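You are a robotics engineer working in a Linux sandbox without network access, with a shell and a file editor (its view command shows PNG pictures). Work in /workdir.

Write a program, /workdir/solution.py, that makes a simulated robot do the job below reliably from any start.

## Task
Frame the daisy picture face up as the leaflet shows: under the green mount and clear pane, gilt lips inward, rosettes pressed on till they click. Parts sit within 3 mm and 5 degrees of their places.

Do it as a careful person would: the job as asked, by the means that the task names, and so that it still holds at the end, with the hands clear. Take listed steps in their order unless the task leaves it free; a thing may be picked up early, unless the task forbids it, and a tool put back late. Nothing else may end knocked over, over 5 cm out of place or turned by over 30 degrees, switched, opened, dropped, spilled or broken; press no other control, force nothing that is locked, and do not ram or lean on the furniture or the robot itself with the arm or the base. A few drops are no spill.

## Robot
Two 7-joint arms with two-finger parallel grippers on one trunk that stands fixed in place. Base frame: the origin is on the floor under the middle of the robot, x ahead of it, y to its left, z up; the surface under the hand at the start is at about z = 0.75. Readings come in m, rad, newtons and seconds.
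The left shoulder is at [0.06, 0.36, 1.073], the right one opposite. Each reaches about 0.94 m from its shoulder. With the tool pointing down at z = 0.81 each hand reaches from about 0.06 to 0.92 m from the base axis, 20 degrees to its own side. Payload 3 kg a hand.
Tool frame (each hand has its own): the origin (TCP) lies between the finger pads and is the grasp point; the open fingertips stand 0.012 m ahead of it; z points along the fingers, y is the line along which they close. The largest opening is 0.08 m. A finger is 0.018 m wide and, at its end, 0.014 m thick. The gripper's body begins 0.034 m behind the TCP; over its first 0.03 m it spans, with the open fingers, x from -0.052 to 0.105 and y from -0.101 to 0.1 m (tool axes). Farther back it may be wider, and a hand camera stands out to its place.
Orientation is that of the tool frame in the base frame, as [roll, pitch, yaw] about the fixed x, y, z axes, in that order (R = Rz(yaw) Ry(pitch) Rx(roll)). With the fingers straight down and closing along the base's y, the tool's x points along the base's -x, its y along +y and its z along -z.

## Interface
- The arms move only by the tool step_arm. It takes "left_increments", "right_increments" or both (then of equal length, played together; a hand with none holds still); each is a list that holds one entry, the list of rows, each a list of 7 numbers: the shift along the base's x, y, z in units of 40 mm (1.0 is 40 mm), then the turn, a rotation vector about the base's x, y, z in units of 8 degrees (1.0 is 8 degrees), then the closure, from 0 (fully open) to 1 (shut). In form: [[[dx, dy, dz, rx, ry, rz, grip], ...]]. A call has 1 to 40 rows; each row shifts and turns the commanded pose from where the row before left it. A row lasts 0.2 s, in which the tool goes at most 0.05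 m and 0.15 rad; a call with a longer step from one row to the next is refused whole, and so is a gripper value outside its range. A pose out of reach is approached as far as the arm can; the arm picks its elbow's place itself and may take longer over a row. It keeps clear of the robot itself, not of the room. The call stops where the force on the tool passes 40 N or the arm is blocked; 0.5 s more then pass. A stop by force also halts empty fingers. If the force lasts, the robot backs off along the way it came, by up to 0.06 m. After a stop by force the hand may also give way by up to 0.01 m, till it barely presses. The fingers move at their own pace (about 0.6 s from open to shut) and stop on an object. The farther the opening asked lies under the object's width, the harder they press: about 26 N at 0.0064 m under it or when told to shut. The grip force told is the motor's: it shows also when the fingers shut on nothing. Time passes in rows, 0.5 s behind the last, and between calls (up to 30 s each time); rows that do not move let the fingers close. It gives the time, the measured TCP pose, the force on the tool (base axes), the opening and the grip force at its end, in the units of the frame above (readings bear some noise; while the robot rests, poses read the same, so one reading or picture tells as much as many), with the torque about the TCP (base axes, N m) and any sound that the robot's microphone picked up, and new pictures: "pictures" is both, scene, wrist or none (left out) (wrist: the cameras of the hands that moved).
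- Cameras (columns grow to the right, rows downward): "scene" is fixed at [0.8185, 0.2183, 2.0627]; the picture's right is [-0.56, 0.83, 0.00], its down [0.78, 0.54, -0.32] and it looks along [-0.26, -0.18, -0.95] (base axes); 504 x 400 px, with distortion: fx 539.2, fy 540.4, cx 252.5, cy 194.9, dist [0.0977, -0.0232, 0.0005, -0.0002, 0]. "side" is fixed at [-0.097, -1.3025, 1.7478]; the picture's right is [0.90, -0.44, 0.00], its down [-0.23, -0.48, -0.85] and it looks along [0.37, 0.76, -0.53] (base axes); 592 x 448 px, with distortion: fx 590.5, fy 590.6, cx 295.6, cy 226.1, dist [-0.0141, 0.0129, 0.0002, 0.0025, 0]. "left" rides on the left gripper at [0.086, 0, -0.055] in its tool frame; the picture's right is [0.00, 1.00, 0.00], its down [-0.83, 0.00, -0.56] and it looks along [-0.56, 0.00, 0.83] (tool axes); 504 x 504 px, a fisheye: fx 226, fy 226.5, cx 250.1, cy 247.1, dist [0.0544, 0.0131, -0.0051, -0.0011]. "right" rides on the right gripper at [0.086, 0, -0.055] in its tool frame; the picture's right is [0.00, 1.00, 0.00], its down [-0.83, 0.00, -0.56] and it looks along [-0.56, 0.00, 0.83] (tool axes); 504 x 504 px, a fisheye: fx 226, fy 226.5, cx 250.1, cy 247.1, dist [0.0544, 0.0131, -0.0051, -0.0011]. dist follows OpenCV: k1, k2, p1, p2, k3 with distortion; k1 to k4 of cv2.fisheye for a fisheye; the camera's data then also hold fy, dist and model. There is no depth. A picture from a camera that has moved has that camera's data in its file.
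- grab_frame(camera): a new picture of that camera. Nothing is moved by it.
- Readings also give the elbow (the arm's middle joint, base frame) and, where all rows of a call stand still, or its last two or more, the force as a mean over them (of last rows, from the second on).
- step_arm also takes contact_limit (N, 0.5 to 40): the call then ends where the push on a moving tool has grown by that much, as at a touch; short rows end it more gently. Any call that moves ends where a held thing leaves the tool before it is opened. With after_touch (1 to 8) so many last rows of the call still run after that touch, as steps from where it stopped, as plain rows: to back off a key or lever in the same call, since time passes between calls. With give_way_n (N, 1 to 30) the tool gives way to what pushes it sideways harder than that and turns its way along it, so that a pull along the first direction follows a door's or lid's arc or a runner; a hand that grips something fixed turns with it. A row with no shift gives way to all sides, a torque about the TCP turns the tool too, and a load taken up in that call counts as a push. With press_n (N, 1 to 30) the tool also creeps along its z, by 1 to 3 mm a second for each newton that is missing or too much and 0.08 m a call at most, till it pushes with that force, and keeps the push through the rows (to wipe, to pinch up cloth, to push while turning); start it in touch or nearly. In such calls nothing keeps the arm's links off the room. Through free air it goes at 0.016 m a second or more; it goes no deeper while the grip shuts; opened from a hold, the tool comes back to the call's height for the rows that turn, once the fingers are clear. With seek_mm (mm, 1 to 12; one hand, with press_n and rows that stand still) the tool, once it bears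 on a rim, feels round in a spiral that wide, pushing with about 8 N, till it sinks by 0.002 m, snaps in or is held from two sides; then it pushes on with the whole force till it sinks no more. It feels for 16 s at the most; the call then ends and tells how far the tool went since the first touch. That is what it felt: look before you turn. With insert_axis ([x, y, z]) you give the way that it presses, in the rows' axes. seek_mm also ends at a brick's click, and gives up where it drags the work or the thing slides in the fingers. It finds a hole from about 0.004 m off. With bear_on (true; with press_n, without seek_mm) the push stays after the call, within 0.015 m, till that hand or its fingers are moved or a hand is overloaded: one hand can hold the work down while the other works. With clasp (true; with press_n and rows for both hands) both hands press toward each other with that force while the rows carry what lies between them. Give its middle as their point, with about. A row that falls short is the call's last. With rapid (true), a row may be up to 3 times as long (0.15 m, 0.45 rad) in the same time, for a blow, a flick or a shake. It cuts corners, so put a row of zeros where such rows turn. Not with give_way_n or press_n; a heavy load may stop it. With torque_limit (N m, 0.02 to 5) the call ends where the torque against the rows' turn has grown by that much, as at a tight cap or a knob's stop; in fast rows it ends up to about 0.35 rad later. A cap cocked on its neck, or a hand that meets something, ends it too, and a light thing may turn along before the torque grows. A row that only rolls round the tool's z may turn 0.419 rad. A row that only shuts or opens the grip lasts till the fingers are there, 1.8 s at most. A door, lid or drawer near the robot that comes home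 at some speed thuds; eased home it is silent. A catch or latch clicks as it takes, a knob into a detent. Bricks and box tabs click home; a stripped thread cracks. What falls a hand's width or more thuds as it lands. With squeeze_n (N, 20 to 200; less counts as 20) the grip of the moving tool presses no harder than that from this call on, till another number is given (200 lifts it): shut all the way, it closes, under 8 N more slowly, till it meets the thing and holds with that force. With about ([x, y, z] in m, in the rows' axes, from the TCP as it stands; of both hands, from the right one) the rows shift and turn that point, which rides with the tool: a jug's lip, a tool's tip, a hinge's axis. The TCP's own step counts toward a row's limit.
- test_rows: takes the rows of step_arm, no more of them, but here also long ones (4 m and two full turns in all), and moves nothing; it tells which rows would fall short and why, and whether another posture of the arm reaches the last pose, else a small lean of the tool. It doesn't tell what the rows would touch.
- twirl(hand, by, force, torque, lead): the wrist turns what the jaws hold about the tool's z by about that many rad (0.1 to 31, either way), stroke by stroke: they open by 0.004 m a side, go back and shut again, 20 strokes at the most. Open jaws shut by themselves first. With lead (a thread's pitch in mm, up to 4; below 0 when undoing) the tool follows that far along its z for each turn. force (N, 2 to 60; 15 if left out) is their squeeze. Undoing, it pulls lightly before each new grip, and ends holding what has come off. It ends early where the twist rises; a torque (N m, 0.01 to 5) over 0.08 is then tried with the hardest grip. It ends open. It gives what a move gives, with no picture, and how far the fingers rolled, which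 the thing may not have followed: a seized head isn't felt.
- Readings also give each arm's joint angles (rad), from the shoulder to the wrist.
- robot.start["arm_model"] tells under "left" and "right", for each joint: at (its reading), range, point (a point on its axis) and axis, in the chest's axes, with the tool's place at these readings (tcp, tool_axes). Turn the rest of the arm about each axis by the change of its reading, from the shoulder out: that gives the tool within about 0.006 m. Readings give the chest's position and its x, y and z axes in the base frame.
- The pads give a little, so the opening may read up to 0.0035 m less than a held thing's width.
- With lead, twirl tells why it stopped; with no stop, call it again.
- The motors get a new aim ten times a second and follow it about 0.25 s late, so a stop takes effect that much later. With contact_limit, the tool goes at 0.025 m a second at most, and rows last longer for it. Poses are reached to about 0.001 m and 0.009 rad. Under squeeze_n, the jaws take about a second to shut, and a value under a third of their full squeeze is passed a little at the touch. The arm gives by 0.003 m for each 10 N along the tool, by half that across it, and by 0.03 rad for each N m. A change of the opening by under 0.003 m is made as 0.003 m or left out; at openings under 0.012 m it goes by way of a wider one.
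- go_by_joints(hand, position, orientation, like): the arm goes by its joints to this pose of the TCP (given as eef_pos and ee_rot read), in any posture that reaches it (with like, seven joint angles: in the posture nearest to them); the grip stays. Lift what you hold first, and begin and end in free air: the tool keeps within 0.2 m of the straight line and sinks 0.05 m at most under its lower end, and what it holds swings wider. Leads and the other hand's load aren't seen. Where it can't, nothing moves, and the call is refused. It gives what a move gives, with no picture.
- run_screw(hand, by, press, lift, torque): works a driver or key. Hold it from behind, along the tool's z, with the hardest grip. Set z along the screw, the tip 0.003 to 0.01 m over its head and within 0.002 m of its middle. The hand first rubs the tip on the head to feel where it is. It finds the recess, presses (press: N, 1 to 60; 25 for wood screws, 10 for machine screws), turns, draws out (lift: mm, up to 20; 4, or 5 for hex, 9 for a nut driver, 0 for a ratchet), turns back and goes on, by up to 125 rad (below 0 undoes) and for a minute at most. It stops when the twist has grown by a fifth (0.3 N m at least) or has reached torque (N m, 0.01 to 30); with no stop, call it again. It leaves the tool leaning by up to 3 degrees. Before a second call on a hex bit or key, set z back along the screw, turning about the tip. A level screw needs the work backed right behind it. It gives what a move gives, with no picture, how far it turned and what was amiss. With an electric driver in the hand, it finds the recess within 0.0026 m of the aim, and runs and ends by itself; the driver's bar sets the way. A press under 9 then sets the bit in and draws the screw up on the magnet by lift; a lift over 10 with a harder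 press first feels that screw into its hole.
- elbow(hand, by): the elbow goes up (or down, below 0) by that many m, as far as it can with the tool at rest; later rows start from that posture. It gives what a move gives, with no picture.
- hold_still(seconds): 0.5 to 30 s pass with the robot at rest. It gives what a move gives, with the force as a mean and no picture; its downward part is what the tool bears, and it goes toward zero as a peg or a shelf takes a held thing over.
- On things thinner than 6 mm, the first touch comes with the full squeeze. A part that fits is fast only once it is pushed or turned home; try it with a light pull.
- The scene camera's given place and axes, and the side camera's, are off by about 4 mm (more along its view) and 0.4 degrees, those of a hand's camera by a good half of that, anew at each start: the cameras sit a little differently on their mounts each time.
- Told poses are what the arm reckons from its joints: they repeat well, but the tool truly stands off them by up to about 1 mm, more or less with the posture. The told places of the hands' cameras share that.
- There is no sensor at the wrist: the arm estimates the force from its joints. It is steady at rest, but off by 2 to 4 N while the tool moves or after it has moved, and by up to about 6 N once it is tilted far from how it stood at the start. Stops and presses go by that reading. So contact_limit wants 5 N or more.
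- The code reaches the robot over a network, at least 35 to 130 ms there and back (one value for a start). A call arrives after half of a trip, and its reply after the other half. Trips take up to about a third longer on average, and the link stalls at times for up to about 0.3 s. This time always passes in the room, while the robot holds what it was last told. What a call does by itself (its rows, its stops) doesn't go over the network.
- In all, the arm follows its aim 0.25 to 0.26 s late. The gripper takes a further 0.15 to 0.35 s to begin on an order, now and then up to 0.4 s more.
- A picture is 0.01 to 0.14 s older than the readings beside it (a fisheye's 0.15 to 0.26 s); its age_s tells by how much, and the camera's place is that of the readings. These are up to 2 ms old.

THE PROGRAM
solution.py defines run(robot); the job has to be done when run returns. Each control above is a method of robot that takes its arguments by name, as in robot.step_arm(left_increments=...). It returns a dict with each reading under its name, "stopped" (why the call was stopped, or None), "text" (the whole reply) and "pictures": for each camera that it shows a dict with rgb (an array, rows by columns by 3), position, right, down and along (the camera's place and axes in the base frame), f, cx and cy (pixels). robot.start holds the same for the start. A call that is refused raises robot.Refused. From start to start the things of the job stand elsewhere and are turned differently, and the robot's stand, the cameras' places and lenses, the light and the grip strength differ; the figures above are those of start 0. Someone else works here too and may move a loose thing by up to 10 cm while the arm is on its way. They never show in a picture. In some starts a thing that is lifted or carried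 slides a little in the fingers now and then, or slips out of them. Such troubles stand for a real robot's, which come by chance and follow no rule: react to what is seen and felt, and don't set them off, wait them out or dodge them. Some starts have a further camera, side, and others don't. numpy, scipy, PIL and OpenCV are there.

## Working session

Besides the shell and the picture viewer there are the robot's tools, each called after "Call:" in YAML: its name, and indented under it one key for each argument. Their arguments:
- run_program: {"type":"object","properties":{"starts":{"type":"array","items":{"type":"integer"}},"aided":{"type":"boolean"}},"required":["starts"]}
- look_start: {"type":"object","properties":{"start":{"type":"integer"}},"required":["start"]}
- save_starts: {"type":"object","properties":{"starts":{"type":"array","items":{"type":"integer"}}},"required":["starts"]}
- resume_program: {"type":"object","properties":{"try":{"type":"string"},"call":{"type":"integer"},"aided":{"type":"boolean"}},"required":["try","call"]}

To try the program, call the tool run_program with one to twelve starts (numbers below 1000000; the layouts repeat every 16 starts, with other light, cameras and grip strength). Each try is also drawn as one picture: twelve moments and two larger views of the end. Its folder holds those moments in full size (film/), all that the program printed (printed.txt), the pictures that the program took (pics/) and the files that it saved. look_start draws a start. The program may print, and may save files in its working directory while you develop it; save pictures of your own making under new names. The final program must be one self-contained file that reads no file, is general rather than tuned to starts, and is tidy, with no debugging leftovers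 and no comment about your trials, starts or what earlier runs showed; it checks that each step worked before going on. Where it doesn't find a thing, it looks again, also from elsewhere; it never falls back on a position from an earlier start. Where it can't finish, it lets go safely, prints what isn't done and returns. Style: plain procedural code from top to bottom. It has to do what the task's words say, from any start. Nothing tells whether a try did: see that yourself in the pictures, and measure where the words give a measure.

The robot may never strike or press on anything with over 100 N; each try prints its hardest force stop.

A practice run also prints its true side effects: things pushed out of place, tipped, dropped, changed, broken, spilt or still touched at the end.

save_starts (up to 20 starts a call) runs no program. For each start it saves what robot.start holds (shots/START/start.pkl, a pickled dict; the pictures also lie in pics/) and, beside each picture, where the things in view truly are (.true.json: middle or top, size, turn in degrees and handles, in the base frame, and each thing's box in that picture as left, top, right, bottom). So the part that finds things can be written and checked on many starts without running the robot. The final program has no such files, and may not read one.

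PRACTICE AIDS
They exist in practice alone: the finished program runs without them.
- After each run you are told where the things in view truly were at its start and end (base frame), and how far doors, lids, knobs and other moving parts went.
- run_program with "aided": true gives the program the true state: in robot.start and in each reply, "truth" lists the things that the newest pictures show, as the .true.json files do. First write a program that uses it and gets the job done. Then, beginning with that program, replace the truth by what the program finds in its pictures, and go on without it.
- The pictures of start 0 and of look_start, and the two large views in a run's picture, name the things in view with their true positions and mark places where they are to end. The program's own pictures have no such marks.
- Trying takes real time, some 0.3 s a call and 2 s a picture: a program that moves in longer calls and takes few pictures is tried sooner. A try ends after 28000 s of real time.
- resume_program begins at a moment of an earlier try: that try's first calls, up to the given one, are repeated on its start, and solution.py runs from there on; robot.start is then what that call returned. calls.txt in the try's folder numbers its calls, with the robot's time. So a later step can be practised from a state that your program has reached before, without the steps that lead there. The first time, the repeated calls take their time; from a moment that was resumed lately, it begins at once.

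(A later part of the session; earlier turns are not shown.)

Call:
run_program:
  starts: [156,144,145,146,147,148,149,150,151,152,153,154]

```text
start 156: the program ran to its end; ended at 1010 s after 554 calls; force stops 0; side effects: none; picture: runs/061_start156/film.png
truly, at the start (base frame, m): frame back middle [0.525, -0.08, 0.775], turned -90.0 degrees; finished daisy picture middle [0.515, 0.118, 0.851], turned 90.0 degrees; window mount middle [0.515, 0.174, 0.851], turned -90.0 degrees; acrylic pane middle [0.515, 0.218, 0.851], turned 90.0 degrees; long frame rail middle [0.645, -0.37, 0.769], turned 41.0 degrees; long frame rail middle [0.525, -0.315, 0.769], turned -90.0 degrees; short frame rail middle [0.456, -0.354, 0.769], turned 78.0 degrees; short frame rail middle [0.344, -0.314, 0.757], turned -90.0 degrees; corner rosette middle [0.391, 0.104, 0.768], turned -76.0 degrees; corner rosette middle [0.349, -0.038, 0.765], turned 59.0 degrees; corner rosette middle [0.359, -0.121, 0.768], turned -110.0 degrees; corner rosette middle [0.479, -0.22, 0.768], turned 52.0 degrees; framing drawing board middle [0.615, -0.08, 0.773], turned -90.0 degrees; leaflet middle [0.772, -0.08, 0.895], turned -90.0 degrees
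truly, at the end (base frame, m): frame back middle [0.525, -0.08, 0.775], turned -89.0 degrees; finished daisy picture middle [0.524, -0.08, 0.769], turned -89.0 degrees; window mount middle [0.524, -0.08, 0.771], turned -89.0 degrees; acrylic pane middle [0.525, -0.08, 0.773], turned -89.0 degrees; long frame rail middle [0.456, -0.08, 0.775], turned 91.0 degrees; long frame rail middle [0.594, -0.079, 0.775], turned -89.0 degrees; short frame rail middle [0.526, -0.169, 0.775], turned -179.0 degrees; short frame rail middle [0.524, 0.009, 0.775], turned 1.0 degrees; corner rosette middle [0.454, 0.009, 0.789], turned -149.0 degrees; corner rosette middle [0.593, 0.011, 0.789], turned 64.0 degrees; corner rosette middle [0.595, -0.168, 0.789], turned -96.0 degrees; corner rosette middle [0.456, -0.17, 0.789], turned 37.0 degrees; daisy card set middle [0.64, -0.757, 0.759], turned -93.0 degrees
Setback: the part slipped out of the fingers
Setback: the rosette is not where it was seen
The picture is framed.

start 144: the program ran to its end; ended at 832 s after 457 calls; force stops 0; side effects: none; picture: runs/061_start144/film.png
truly, at the start (base frame, m): frame back middle [0.625, -0.03, 0.775], turned -90.0 degrees; finished daisy picture middle [0.615, 0.169, 0.851], turned 90.0 degrees; window mount middle [0.615, 0.224, 0.851], turned -90.0 degrees; acrylic pane middle [0.615, 0.269, 0.851], turned 90.0 degrees; long frame rail middle [0.68, -0.265, 0.769], turned -90.0 degrees; long frame rail middle [0.518, -0.358, 0.769], turned 176.0 degrees; short frame rail middle [0.563, -0.221, 0.769], turned -100.0 degrees; short frame rail middle [0.515, -0.265, 0.769], turned -90.0 degrees; corner rosette middle [0.446, 0.095, 0.763], turned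 -108.0 degrees; corner rosette middle [0.447, -0.065, 0.764], turned 141.0 degrees; corner rosette middle [0.634, -0.236, 0.768], turned 4.0 degrees; corner rosette middle [0.467, -0.182, 0.768], turned 103.0 degrees; framing drawing board middle [0.715, -0.03, 0.773], turned -90.0 degrees; leaflet middle [0.872, -0.03, 0.895], turned -90.0 degrees
truly, at the end (base frame, m): frame back middle [0.625, -0.029, 0.775], turned -91.0 degrees; finished daisy picture middle [0.625, -0.03, 0.769], turned -91.0 degrees; window mount middle [0.625, -0.03, 0.771], turned -91.0 degrees; acrylic pane middle [0.626, -0.03, 0.773], turned -91.0 degrees; long frame rail middle [0.694, -0.03, 0.775], turned -91.0 degrees; long frame rail middle [0.556, -0.029, 0.775], turned 89.0 degrees; short frame rail middle [0.624, -0.118, 0.775], turned 179.0 degrees; short frame rail middle [0.626, 0.06, 0.775], turned 0.0 degrees; corner rosette middle [0.696, 0.059, 0.789], turned -126.0 degrees; corner rosette middle [0.557, 0.061, 0.789], turned 164.0 degrees; corner rosette middle [0.694, -0.12, 0.789], turned 19.0 degrees; corner rosette middle [0.555, -0.118, 0.789], turned 103.0 degrees
The picture is framed.

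start 145: the program ran to its end; ended at 803 s after 455 calls; force stops 0; side effects: none; picture: runs/061_start145/film.png
truly, at the start (base frame, m): frame back middle [0.525, 0.02, 0.775], turned -90.0 degrees; finished daisy picture middle [0.515, 0.219, 0.851], turned 90.0 degrees; window mount middle [0.515, 0.274, 0.851], turned -90.0 degrees; acrylic pane middle [0.515, 0.319, 0.851], turned 90.0 degrees; long frame rail middle [0.649, -0.228, 0.769], turned 171.0 degrees; long frame rail middle [0.545, -0.119, 0.769], turned 4.0 degrees; short frame rail middle [0.47, -0.215, 0.769], turned -90.0 degrees; short frame rail middle [0.381, -0.194, 0.769], turned 125.0 degrees; corner rosette middle [0.365, 0.166, 0.768], turned 109.0 degrees; corner rosette middle [0.349, 0.069, 0.765], turned -86.0 degrees; corner rosette middle [0.367, -0.007, 0.768], turned -172.0 degrees; corner rosette middle [0.375, -0.075, 0.768], turned -132.0 degrees; leaflet middle [0.772, 0.02, 0.895], turned -90.0 degrees; framing drawing board middle [0.615, 0.02, 0.773], turned -90.0 degrees
truly, at the end (base frame, m): frame back middle [0.525, 0.02, 0.775], turned -91.0 degrees; finished daisy picture middle [0.524, 0.02, 0.769], turned -91.0 degrees; window mount middle [0.524, 0.02, 0.771], turned -91.0 degrees; acrylic pane middle [0.524, 0.02, 0.773], turned -91.0 degrees; long frame rail middle [0.593, 0.019, 0.775], turned -91.0 degrees; long frame rail middle [0.456, 0.021, 0.775], turned 89.0 degrees; short frame rail middle [0.523, -0.069, 0.775], turned 179.0 degrees; short frame rail middle [0.526, 0.11, 0.775], turned -1.0 degrees; corner rosette middle [0.456, 0.111, 0.789], turned 109.0 degrees; corner rosette middle [0.595, 0.109, 0.789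], turned -72.0 degrees; corner rosette middle [0.593, -0.07, 0.789], turned -157.0 degrees; corner rosette middle [0.454, -0.068, 0.789], turned -132.0 degrees; daisy card set middle [0.64, -0.657, 0.759], turned -93.0 degrees; teal gift box left front ear middle [0.659, -0.759, 0.751], turned to 0.0 degrees (shut 90.0, open 0.0)
truly, parts that move: teal gift box left front ear turns from 90 (shut) to 0 (open) degrees: 0 at the start, 0 to 0 on the way, 0 at the end
The picture is framed.

start 146: the program ran to its end; ended at 766 s after 432 calls; force stops 0; side effects: none; picture: runs/061_start146/film.png
truly, at the start (base frame, m): frame back middle [0.625, 0.07, 0.775], turned -90.0 degrees; finished daisy picture middle [0.615, 0.268, 0.851], turned 90.0 degrees; window mount middle [0.615, 0.324, 0.851], turned -90.0 degrees; acrylic pane middle [0.615, 0.368, 0.851], turned 90.0 degrees; long frame rail middle [0.758, -0.207, 0.769], turned 10.0 degrees; long frame rail middle [0.625, -0.165, 0.769], turned -90.0 degrees; short frame rail middle [0.57, -0.165, 0.769], turned -90.0 degrees; short frame rail middle [0.499, -0.224, 0.769], turned -69.0 degrees; corner rosette middle [0.496, 0.241, 0.768], turned 113.0 degrees; corner rosette middle [0.495, -0.019, 0.768], turned -104.0 degrees; corner rosette middle [0.464, 0.048, 0.768], turned 47.0 degrees; corner rosette middle [0.676, -0.108, 0.768], turned 127.0 degrees; framing drawing board middle [0.715, 0.07, 0.773], turned -90.0 degrees; leaflet middle [0.872, 0.07, 0.895], turned -90.0 degrees
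truly, at the end (base frame, m): frame back middle [0.625, 0.069, 0.775], turned -89.0 degrees; finished daisy picture middle [0.625, 0.07, 0.769], turned -89.0 degrees; window mount middle [0.625, 0.07, 0.771], turned -89.0 degrees; acrylic pane middle [0.626, 0.069, 0.773], turned -89.0 degrees; long frame rail middle [0.556, 0.068, 0.775], turned 91.0 degrees; long frame rail middle [0.694, 0.07, 0.775], turned -89.0 degrees; short frame rail middle [0.627, -0.02, 0.775], turned -179.0 degrees; short frame rail middle [0.624, 0.158, 0.775], turned 1.0 degrees; corner rosette middle [0.554, 0.158, 0.789], turned 113.0 degrees; corner rosette middle [0.557, -0.021, 0.789], turned -104.0 degrees; corner rosette middle [0.693, 0.16, 0.789], turned 63.0 degrees; corner rosette middle [0.696, -0.019, 0.789], turned 122.0 degrees
Setback: the part slipped out of the fingers
The picture is framed.

start 147: the program ran to its end; ended at 854 s after 410 calls; force stops 0; side effects: none; picture: runs/061_start147/film.png
truly, at the start (base frame, m): frame back middle [0.525, 0.07, 0.775], turned -90.0 degrees; finished daisy picture middle [0.515, 0.268, 0.851], turned 90.0 degrees; window mount middle [0.515, 0.324, 0.851], turned -90.0 degrees; acrylic pane middle [0.515, 0.368, 0.851], turned 90.0 degrees; long frame rail middle [0.628, -0.239, 0.769], turned 20.0 degrees; long frame rail middle [0.525, -0.165, 0.769], turned -90.0 degrees; short frame rail middle [0.457, -0.152, 0.769], turned -124.0 degrees; short frame rail middle [0.361, -0.208, 0.769], turned 107.0 degrees; corner rosette middle [0.396, 0.233, 0.768], turned 26.0 degrees; corner rosette middle [0.384, -0.022, 0.768], turned -180.0 degrees; corner rosette middle [0.464, -0.067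, 0.768], turned 86.0 degrees; corner rosette middle [0.347, -0.114, 0.763], turned -151.0 degrees; leaflet middle [0.772, 0.07, 0.895], turned -90.0 degrees; framing drawing board middle [0.615, 0.07, 0.773], turned -90.0 degrees
truly, at the end (base frame, m): frame back middle [0.526, 0.069, 0.775], turned -90.0 degrees; finished daisy picture middle [0.526, 0.068, 0.769], turned -90.0 degrees; window mount middle [0.557, 0.276, 0.782], turned -92.0 degrees; acrylic pane middle [0.515, 0.373, 0.851], turned -90.0 degrees; long frame rail middle [0.628, -0.239, 0.769], turned 20.0 degrees; long frame rail middle [0.525, -0.165, 0.769], turned -90.0 degrees; short frame rail middle [0.457, -0.152, 0.769], turned -124.0 degrees; short frame rail middle [0.361, -0.208, 0.769], turned 107.0 degrees; corner rosette middle [0.396, 0.233, 0.768], turned 26.0 degrees; corner rosette middle [0.384, -0.022, 0.768], turned -180.0 degrees; corner rosette middle [0.464, -0.067, 0.768], turned 86.0 degrees; corner rosette middle [0.347, -0.114, 0.763], turned -151.0 degrees; daisy card set middle [0.64, -0.607, 0.759], turned -93.0 degrees; teal gift box left front ear middle [0.659, -0.71, 0.751], turned to 0.0 degrees (shut 90.0, open 0.0)
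truly, parts that move: teal gift box left front ear turns from 90 (shut) to 0 (open) degrees: 0 at the start, 0 to 0 on the way, 0 at the end
Setback: the part slipped out of the fingers
Setback: the fingers did not shut on the sheet
Setback: the fingers did not shut on the sheet
Setback: the fingers did not shut on the sheet
Setback: there is no way to take the fallen sheet
Setback: there is no way to take the fallen sheet
Setback: there is no way to take the fallen sheet
Setback: there is no way to take the fallen sheet
Setback: there is no way to take the fallen sheet
Setback: there is no way to take the fallen sheet
Setback: there is no way to take the fallen sheet
Setback: there is no way to take the fallen sheet
Setback: there is no way to take the fallen sheet
Not put in place: mount, pane, long rail, long rail, short rail, short rail, rosette, rosette, rosette, rosette

start 148: the program ran to its end; ended at 786 s after 435 calls; force stops 0; side effects: none; picture: runs/061_start148/film.png
truly, at the start (base frame, m): frame back middle [0.575, -0.08, 0.775], turned -90.0 degrees; finished daisy picture middle [0.565, 0.118, 0.851], turned 90.0 degrees; window mount middle [0.565, 0.174, 0.851], turned -90.0 degrees; acrylic pane middle [0.565, 0.218, 0.851], turned 90.0 degrees; long frame rail middle [0.645, -0.342, 0.769], turned 94.0 degrees; long frame rail middle [0.565, -0.342, 0.769], turned 88.0 degrees; short frame rail middle [0.514, -0.298, 0.769], turned -77.0 degrees; short frame rail middle [0.465, -0.315, 0.769], turned -90.0 degrees; corner rosette middle [0.461, 0.282, 0.756], turned -51.0 degrees; corner rosette middle [0.434, -0.06, 0.768], turned -176.0 degrees; corner rosette middle [0.417, -0.321, 0.768], turned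 166.0 degrees; corner rosette middle [0.398, -0.123, 0.764], turned 105.0 degrees; framing drawing board middle [0.665, -0.08, 0.773], turned -90.0 degrees; leaflet middle [0.822, -0.08, 0.895], turned -90.0 degrees
truly, at the end (base frame, m): frame back middle [0.576, -0.081, 0.775], turned -90.0 degrees; finished daisy picture middle [0.576, -0.082, 0.769], turned -90.0 degrees; window mount middle [0.576, -0.081, 0.771], turned -90.0 degrees; acrylic pane middle [0.575, -0.08, 0.773], turned -90.0 degrees; long frame rail middle [0.507, -0.081, 0.775], turned 90.0 degrees; long frame rail middle [0.645, -0.081, 0.775], turned -90.0 degrees; short frame rail middle [0.576, -0.17, 0.775], turned -180.0 degrees; short frame rail middle [0.576, 0.008, 0.775], turned 0.0 degrees; corner rosette middle [0.645, 0.009, 0.789], turned -70.0 degrees; corner rosette middle [0.506, 0.009, 0.789], turned -174.0 degrees; corner rosette middle [0.506, -0.17, 0.789], turned -178.0 degrees; corner rosette middle [0.645, -0.17, 0.789], turned 99.0 degrees
The picture is framed.

start 149: the program ran to its end; ended at 887 s after 488 calls; force stops 0; side effects: none; picture: runs/061_start149/film.png
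truly, at the start (base frame, m): frame back middle [0.625, -0.08, 0.775], turned -90.0 degrees; finished daisy picture middle [0.615, 0.118, 0.851], turned 90.0 degrees; window mount middle [0.615, 0.174, 0.851], turned -90.0 degrees; acrylic pane middle [0.615, 0.218, 0.851], turned 90.0 degrees; long frame rail middle [0.693, -0.289, 0.769], turned -104.0 degrees; long frame rail middle [0.628, -0.387, 0.769], turned -83.0 degrees; short frame rail middle [0.568, -0.394, 0.769], turned 100.0 degrees; short frame rail middle [0.496, -0.359, 0.769], turned -116.0 degrees; corner rosette middle [0.649, 0.279, 0.756], turned 25.0 degrees; corner rosette middle [0.449, -0.2, 0.765], turned -2.0 degrees; corner rosette middle [0.512, -0.192, 0.768], turned 90.0 degrees; corner rosette middle [0.557, -0.25, 0.768], turned 162.0 degrees
truly, at the end (base frame, m): frame back middle [0.626, -0.079, 0.775], turned -90.0 degrees; finished daisy picture middle [0.625, -0.08, 0.769], turned -90.0 degrees; window mount middle [0.626, -0.08, 0.771], turned -90.0 degrees; acrylic pane middle [0.625, -0.08, 0.773], turned -90.0 degrees; long frame rail middle [0.557, -0.08, 0.775], turned 90.0 degrees; long frame rail middle [0.695, -0.08, 0.775], turned -90.0 degrees; short frame rail middle [0.625, -0.168, 0.775], turned 180.0 degrees; short frame rail middle [0.626, 0.009, 0.775], turned 0.0 degrees; corner rosette middle [0.695, 0.01, 0.789], turned -6.0 degrees; corner rosette middle [0.556, 0.01, 0.789], turned 13.0 degrees; corner rosette middle [0.556, -0.169, 0.789], turned 90.0 degrees; corner rosette middle [0.695, -0.169, 0.789], turned 162.0 degrees
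Setback: the short rail is not where it was seen
The picture is framed.

start 150: the program ran to its end; ended at 919 s after 508 calls; force stops 0; side effects: none; picture: runs/061_start150/film.png
truly, at the start (base frame, m): frame back middle [0.525, 0.07, 0.775], turned -90.0 degrees; finished daisy picture middle [0.515, 0.269, 0.851], turned 90.0 degrees; window mount middle [0.515, 0.324, 0.851], turned -90.0 degrees; acrylic pane middle [0.515, 0.369, 0.851], turned 90.0 degrees; long frame rail middle [0.638, -0.241, 0.769], turned 76.0 degrees; long frame rail middle [0.525, -0.165, 0.769], turned -90.0 degrees; short frame rail middle [0.47, -0.165, 0.769], turned -90.0 degrees; short frame rail middle [0.415, -0.165, 0.769], turned -90.0 degrees; corner rosette middle [0.654, 0.416, 0.756], turned -40.0 degrees; corner rosette middle [0.391, 0.102, 0.768], turned -90.0 degrees; corner rosette middle [0.356, 0.029, 0.768], turned 116.0 degrees; corner rosette middle [0.382, -0.064, 0.768], turned -60.0 degrees; leaflet middle [0.772, 0.07, 0.895], turned -90.0 degrees; framing drawing board middle [0.615, 0.07, 0.773], turned -90.0 degrees
truly, at the end (base frame, m): frame back middle [0.525, 0.069, 0.775], turned -89.0 degrees; finished daisy picture middle [0.524, 0.069, 0.769], turned -89.0 degrees; window mount middle [0.524, 0.069, 0.771], turned -89.0 degrees; acrylic pane middle [0.525, 0.07, 0.773], turned -89.0 degrees; long frame rail middle [0.456, 0.069, 0.775], turned 91.0 degrees; long frame rail middle [0.594, 0.07, 0.775], turned -90.0 degrees; short frame rail middle [0.525, -0.02, 0.775], turned -179.0 degrees; short frame rail middle [0.524, 0.158, 0.775], turned 1.0 degrees; corner rosette middle [0.593, 0.16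, 0.789], turned 73.0 degrees; corner rosette middle [0.454, 0.158, 0.789], turned -89.0 degrees; corner rosette middle [0.595, -0.019, 0.789], turned 132.0 degrees; corner rosette middle [0.456, -0.021, 0.789], turned -60.0 degrees; daisy card set middle [0.64, -0.607, 0.759], turned -93.0 degrees; teal gift box left front ear middle [0.659, -0.709, 0.751], turned to 0.0 degrees (shut 90.0, open 0.0); red paint tin middle [0.74, -0.607, 0.76], turned -87.0 degrees
truly, parts that move: teal gift box left front ear turns from 90 (shut) to 0 (open) degrees: 0 at the start, 0 to 0 on the way, 0 at the end
Setback: the part slipped out of the fingers
The picture is framed.

start 151: the program ran to its end; ended at 903 s after 482 calls; force stops 0; side effects: none; picture: runs/061_start151/film.png
truly, at the start (base frame, m): frame back middle [0.475, -0.03, 0.775], turned -90.0 degrees; finished daisy picture middle [0.465, 0.169, 0.851], turned 90.0 degrees; window mount middle [0.465, 0.224, 0.851], turned -90.0 degrees; acrylic pane middle [0.465, 0.269, 0.851], turned 90.0 degrees; long frame rail middle [0.585, -0.311, 0.769], turned 95.0 degrees; long frame rail middle [0.475, -0.265, 0.769], turned -90.0 degrees; short frame rail middle [0.42, -0.265, 0.769], turned -90.0 degrees; short frame rail middle [0.326, -0.27, 0.769], turned 123.0 degrees; corner rosette middle [0.508, 0.116, 0.768], turned 94.0 degrees; corner rosette middle [0.298, 0.03, 0.764], turned -90.0 degrees; corner rosette middle [0.341, -0.061, 0.768], turned -90.0 degrees; corner rosette middle [0.368, -0.358, 0.768], turned -138.0 degrees; leaflet middle [0.722, -0.03, 0.895], turned -90.0 degrees; framing drawing board middle [0.565, -0.03, 0.773], turned -90.0 degrees
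truly, at the end (base frame, m): frame back middle [0.474, -0.03, 0.775], turned -90.0 degrees; finished daisy picture middle [0.474, -0.031, 0.769], turned -90.0 degrees; window mount middle [0.474, -0.031, 0.771], turned -90.0 degrees; acrylic pane middle [0.474, -0.031, 0.773], turned -90.0 degrees; long frame rail middle [0.406, -0.03, 0.775], turned 90.0 degrees; long frame rail middle [0.543, -0.03, 0.775], turned -90.0 degrees; short frame rail middle [0.475, -0.119, 0.775], turned -180.0 degrees; short frame rail middle [0.474, 0.059, 0.775], turned 0.0 degrees; corner rosette middle [0.543, 0.06, 0.789], turned 79.0 degrees; corner rosette middle [0.404, 0.059, 0.789], turned -94.0 degrees; corner rosette middle [0.405, -0.12, 0.789], turned -89.0 degrees; corner rosette middle [0.544, -0.119, 0.789], turned -108.0 degrees; daisy card set middle [0.59, -0.707, 0.759], turned -93.0 degrees; red paint tin middle [0.69, -0.707, 0.76], turned -87.0 degrees; teal gift box left front ear middle [0.609, -0.809, 0.751], turned to 0.0 degrees (shut 90.0, open 0.0)
truly, parts that move: teal gift box left front ear turns from 90 (shut) to 0 (open) degrees: 0 at the start, 0 to 0 on the way, 0 at the end
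Setback: the part slipped out of the fingers
The picture is framed.

start 152: the program ran to its end; ended at 774 s after 432 calls; force stops 0; side effects: none; picture: runs/061_start152/film.png
truly, at the start (base frame, m): frame back middle [0.625, 0.02, 0.775], turned -90.0 degrees; finished daisy picture middle [0.615, 0.218, 0.851], turned 90.0 degrees; window mount middle [0.615, 0.274, 0.851], turned -90.0 degrees; acrylic pane middle [0.615, 0.318, 0.851], turned 90.0 degrees; long frame rail middle [0.703, -0.31, 0.769], turned 69.0 degrees; long frame rail middle [0.578, -0.116, 0.769], turned 171.0 degrees; short frame rail middle [0.57, -0.215, 0.769], turned -90.0 degrees; short frame rail middle [0.471, -0.284, 0.769], turned 106.0 degrees; corner rosette middle [0.517, 0.288, 0.768], turned -179.0 degrees; corner rosette middle [0.477, 0.078, 0.768], turned -147.0 degrees; corner rosette middle [0.459, -0.011, 0.768], turned -113.0 degrees; corner rosette middle [0.448, -0.075, 0.764], turned 2.0 degrees; framing drawing board middle [0.715, 0.02, 0.773], turned -90.0 degrees; leaflet middle [0.872, 0.02, 0.895], turned -90.0 degrees
truly, at the end (base frame, m): frame back middle [0.625, 0.02, 0.775], turned -89.0 degrees; finished daisy picture middle [0.625, 0.02, 0.769], turned -89.0 degrees; window mount middle [0.625, 0.02, 0.771], turned -89.0 degrees; acrylic pane middle [0.625, 0.02, 0.773], turned -89.0 degrees; long frame rail middle [0.556, 0.019, 0.775], turned 90.0 degrees; long frame rail middle [0.694, 0.021, 0.775], turned -89.0 degrees; short frame rail middle [0.626, -0.069, 0.775], turned -180.0 degrees; short frame rail middle [0.624, 0.109, 0.775], turned 1.0 degrees; corner rosette middle [0.694, 0.111, 0.789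], turned 166.0 degrees; corner rosette middle [0.555, 0.109, 0.789], turned -148.0 degrees; corner rosette middle [0.557, -0.07, 0.789], turned -113.0 degrees; corner rosette middle [0.696, -0.068, 0.789], turned 17.0 degrees
The picture is framed.

start 153: the program ran to its end; ended at 788 s after 443 calls; force stops 0; side effects: none; picture: runs/061_start153/film.png
truly, at the start (base frame, m): frame back middle [0.475, -0.08, 0.775], turned -90.0 degrees; finished daisy picture middle [0.465, 0.119, 0.851], turned 90.0 degrees; window mount middle [0.465, 0.174, 0.851], turned -90.0 degrees; acrylic pane middle [0.465, 0.219, 0.851], turned 90.0 degrees; long frame rail middle [0.6, -0.362, 0.769], turned 174.0 degrees; long frame rail middle [0.475, -0.315, 0.769], turned -90.0 degrees; short frame rail middle [0.338, -0.4, 0.769], turned -96.0 degrees; short frame rail middle [0.34, -0.261, 0.769], turned -84.0 degrees; corner rosette middle [0.307, 0.105, 0.768], turned -38.0 degrees; corner rosette middle [0.311, -0.059, 0.768], turned -117.0 degrees; corner rosette middle [0.365, -0.159, 0.768], turned 78.0 degrees; corner rosette middle [0.415, -0.29, 0.768], turned 116.0 degrees; framing drawing board middle [0.565, -0.08, 0.773], turned -90.0 degrees; leaflet middle [0.722, -0.08, 0.895], turned -90.0 degrees
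truly, at the end (base frame, m): frame back middle [0.475, -0.08, 0.775], turned -90.0 degrees; finished daisy picture middle [0.475, -0.08, 0.769], turned -91.0 degrees; window mount middle [0.475, -0.08, 0.771], turned -91.0 degrees; acrylic pane middle [0.476, -0.08, 0.773], turned -91.0 degrees; long frame rail middle [0.407, -0.079, 0.775], turned 90.0 degrees; long frame rail middle [0.544, -0.08, 0.775], turned -90.0 degrees; short frame rail middle [0.476, 0.009, 0.775], turned -1.0 degrees; short frame rail middle [0.475, -0.169, 0.775], turned 180.0 degrees; corner rosette middle [0.407, 0.01, 0.789], turned -57.0 degrees; corner rosette middle [0.546, 0.009, 0.789], turned -129.0 degrees; corner rosette middle [0.405, -0.169, 0.789], turned 75.0 degrees; corner rosette middle [0.544, -0.17, 0.789], turned 131.0 degrees; daisy card set middle [0.59, -0.757, 0.759], turned -93.0 degrees
Setback: the rosette is not where it was seen
The picture is framed.

start 154: the program ran to its end; ended at 768 s after 422 calls; force stops 0; side effects: none; picture: runs/061_start154/film.png
truly, at the start (base frame, m): frame back middle [0.625, 0.02, 0.775], turned -90.0 degrees; finished daisy picture middle [0.615, 0.219, 0.851], turned 90.0 degrees; window mount middle [0.615, 0.274, 0.851], turned -90.0 degrees; acrylic pane middle [0.615, 0.319, 0.851], turned 90.0 degrees; long frame rail middle [0.727, -0.206, 0.769], turned 89.0 degrees; long frame rail middle [0.625, -0.215, 0.769], turned -90.0 degrees; short frame rail middle [0.459, -0.215, 0.769], turned 76.0 degrees; short frame rail middle [0.554, -0.224, 0.769], turned 47.0 degrees; corner rosette middle [0.625, 0.389, 0.756], turned -14.0 degrees; corner rosette middle [0.491, 0.052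, 0.768], turned -90.0 degrees; corner rosette middle [0.491, -0.011, 0.768], turned -90.0 degrees; corner rosette middle [0.487, -0.125, 0.768], turned -111.0 degrees; framing drawing board middle [0.715, 0.02, 0.773], turned -90.0 degrees; leaflet middle [0.872, 0.02, 0.895], turned -90.0 degrees
truly, at the end (base frame, m): frame back middle [0.625, 0.021, 0.775], turned -90.0 degrees; finished daisy picture middle [0.624, 0.021, 0.769], turned -90.0 degrees; window mount middle [0.624, 0.021, 0.771], turned -90.0 degrees; acrylic pane middle [0.625, 0.022, 0.773], turned -90.0 degrees; long frame rail middle [0.556, 0.022, 0.775], turned 90.0 degrees; long frame rail middle [0.694, 0.021, 0.775], turned -90.0 degrees; short frame rail middle [0.625, 0.11, 0.775], turned 0.0 degrees; short frame rail middle [0.624, -0.068, 0.775], turned 180.0 degrees; corner rosette middle [0.695, 0.11, 0.789], turned -44.0 degrees; corner rosette middle [0.556, 0.111, 0.789], turned -90.0 degrees; corner rosette middle [0.555, -0.068, 0.789], turned -90.0 degrees; corner rosette middle [0.694, -0.069, 0.789], turned -96.0 degrees
The picture is framed.
```

```bash
cd /workdir && ls runs | tail -20 && cat runs/061_start147/log.txt | tail -150
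```

```text
057_start139
057_start140
057_start141
057_start142
057_start143
058_start140
059_start140
060_start140
061_start144
061_start145
061_start146
061_start147
061_start148
061_start149
061_start150
061_start151
061_start152
061_start153
061_start154
061_start156
  28.5   felt 3.1
  28.5 frame right [524.8, 70.5, 768.8] -0.12 [1.7, 2.3, -1.5]
  66.2   felt -1.7
  66.2 frame left [525.8, 70.9, 768.7] -0.04 [-2.3, -0.7, 2.2]
  76.1 racked ([-10.5, 198.2, 83.0], np.float64(91.0))
  83.2    free take_from_rack [0.3, 0.3, 0.9] [-0.5, -0.9, -0.6]
  96.7   sheet in hand 0.98 [0.0, -0.4, 0.1] [-0.   0.  -0.1] [0.2, 0.2, 0.1]
 104.4    free stand_in_pocket [0.2, 0.0, -0.4] [2.0, -0.3, -0.1]
 129.9   felt 0.1
 137.9   felt 0.4
 142.2   twist 0.1 1.00
 142.2   twist -0.0 1.00
 142.2   follow [0.2, -1.0, -0.1] 0.00 141
 147.0 racked ([-10.9, 253.6, 83.0], np.float64(87.0))
 152.2    free take_from_rack [0.3, -0.1, 0.3] [1.3, 0.3, 1.0]
 157.4    TEXT bring_to_pocket ['stopped in row 4 (left hand): the held thing left the tool; the commanded pose is now the measured one']
 157.4 RAISE move Setback('the part slipped out of the fingers')
 165.2   follow [-0.2, -0.5, -0.0] 0.04 158
 168.2   follow [0.3, 0.2, 0.0] 0.01 156
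 178.7 racked False
 188.4   fallen 0.89 0 [-11.7, 218.0, 13.6] [ 0.1  0.3 12.9]
 199.7   plan right 90 [90, 0.025, 1.0, 54.0, 0.012, np.False_, False] [ 90. -13. -36.]
 215.0    free take_fallen [0.6, -0.2, 0.1] [-2.8, -0.5, 1.0]
 227.8   swung 0.0
 230.7 RAISE next_step Setback('the fingers did not shut on the sheet')
 241.8   follow [-0.3, -0.1, -0.0] -0.02 162
 245.0   follow [0.3, 0.2, 0.0] -0.01 154
 255.5 racked False
 265.8   fallen 0.86 0 [-2.6, 205.7, 22.6] [-6.3 11.7  9.9]
 277.6   plan right 90 [90, -0.05, 1.0, 42.0, 0.018, np.False_, False] [ 82. -10. -36.]
 291.3    free take_fallen [0.0, -1.0, 0.6] [-3.2, -1.6, 0.6]
 301.1   swung 0.0
 303.9 RAISE next_step Setback('the fingers did not shut on the sheet')
 314.0   follow [-0.1, -0.1, 0.0] -0.02 166
 317.6   follow [0.2, 0.2, 0.0] 0.03 154
 328.2 racked False
 338.0   fallen 0.86 0 [13.0, 204.5, 21.1] [-1.7 11.   9.4]
 349.3   plan right 90 [90, -0.05, 1.0, 42.0, 0.018, np.False_, False] [ 86.  -9. -37.]
 361.7    free take_fallen [0.2, -0.7, 0.2] [-4.3, -2.0, 2.3]
 371.3   swung 0.0
 374.1 RAISE next_step Setback('the fingers did not shut on the sheet')
 384.2   follow [-0.1, -0.3, -0.0] -0.01 166
 387.1   follow [0.0, 0.3, 0.0] -0.00 157
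 397.9 racked False
 408.4   fallen 0.93 0 [31.2, 206.0, 13.5] [-1.5  0.1 12.8]
 420.7 RAISE next_step Setback('there is no way to take the fallen sheet')
 443.0   follow [-0.1, -0.2, -0.0] 0.01 165
 445.9   follow [-0.1, 0.1, 0.0] -0.02 162
 457.6 racked False
 467.4   fallen 0.93 0 [31.2, 206.2, 13.6] [-1.6 -0.  12.7]
 479.9 RAISE next_step Setback('there is no way to take the fallen sheet')
 498.9   follow [0.0, -0.2, 0.0] 0.02 163
 501.8   follow [0.0, 0.4, 0.0] -0.01 159
 513.1 racked False
 522.8   fallen 0.93 0 [31.3, 205.9, 13.5] [-1.5  0.  12.7]
 533.7 RAISE next_step Setback('there is no way to take the fallen sheet')
 551.0   follow [-0.1, -0.3, 0.0] 0.01 167
 554.1   follow [0.2, 0.2, 0.0] -0.01 157
 564.7 racked False
 575.3   fallen 0.92 0 [31.3, 206.3, 13.4] [-1.6  0.  12.7]
 586.2 RAISE next_step Setback('there is no way to take the fallen sheet')
 603.5   follow [-0.0, -0.2, -0.0] -0.02 167
 606.5   follow [0.0, 0.0, 0.0] 0.00 159
 617.2 racked False
 627.5   fallen 0.92 0 [31.2, 206.2, 13.8] [-1.5  0.1 12.7]
 638.1 RAISE next_step Setback('there is no way to take the fallen sheet')
 655.2   follow [-0.0, -0.0, 0.0] -0.01 168
 658.3   follow [-0.0, 0.2, -0.0] 0.02 154
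 669.0 racked False
 679.6   fallen 0.92 0 [31.4, 206.0, 13.6] [-1.5  0.  12.8]
 690.7 RAISE next_step Setback('there is no way to take the fallen sheet')
 709.0   follow [-0.0, -0.2, -0.0] -0.01 167
 712.1   follow [0.2, 0.3, 0.0] 0.02 156
 723.5 racked False
 733.8   fallen 0.93 0 [31.2, 206.0, 13.4] [-1.5  0.1 12.7]
 744.9 RAISE next_step Setback('there is no way to take the fallen sheet')
 763.5   follow [-0.1, -0.3, 0.0] -0.01 165
 766.6   follow [-0.1, 0.1, 0.0] -0.00 157
 777.3 racked False
 787.8   fallen 0.92 0 [31.3, 206.2, 13.6] [-1.5  0.1 12.8]
 799.9 RAISE next_step Setback('there is no way to take the fallen sheet')
 818.6   follow [-0.0, -0.1, -0.0] -0.01 161
 821.5   follow [0.1, 0.0, 0.0] 0.01 160
 833.0 racked False
 842.9   fallen 0.92 0 [31.3, 206.3, 13.4] [-1.6 -0.  12.7]
 853.8 RAISE next_step Setback('there is no way to take the fallen sheet')
 853.8 END ['mount', 'pane', 'long rail', 'long rail', 'short rail', 'short rail', 'rosette', 'rosette', 'rosette', 'rosette']
```

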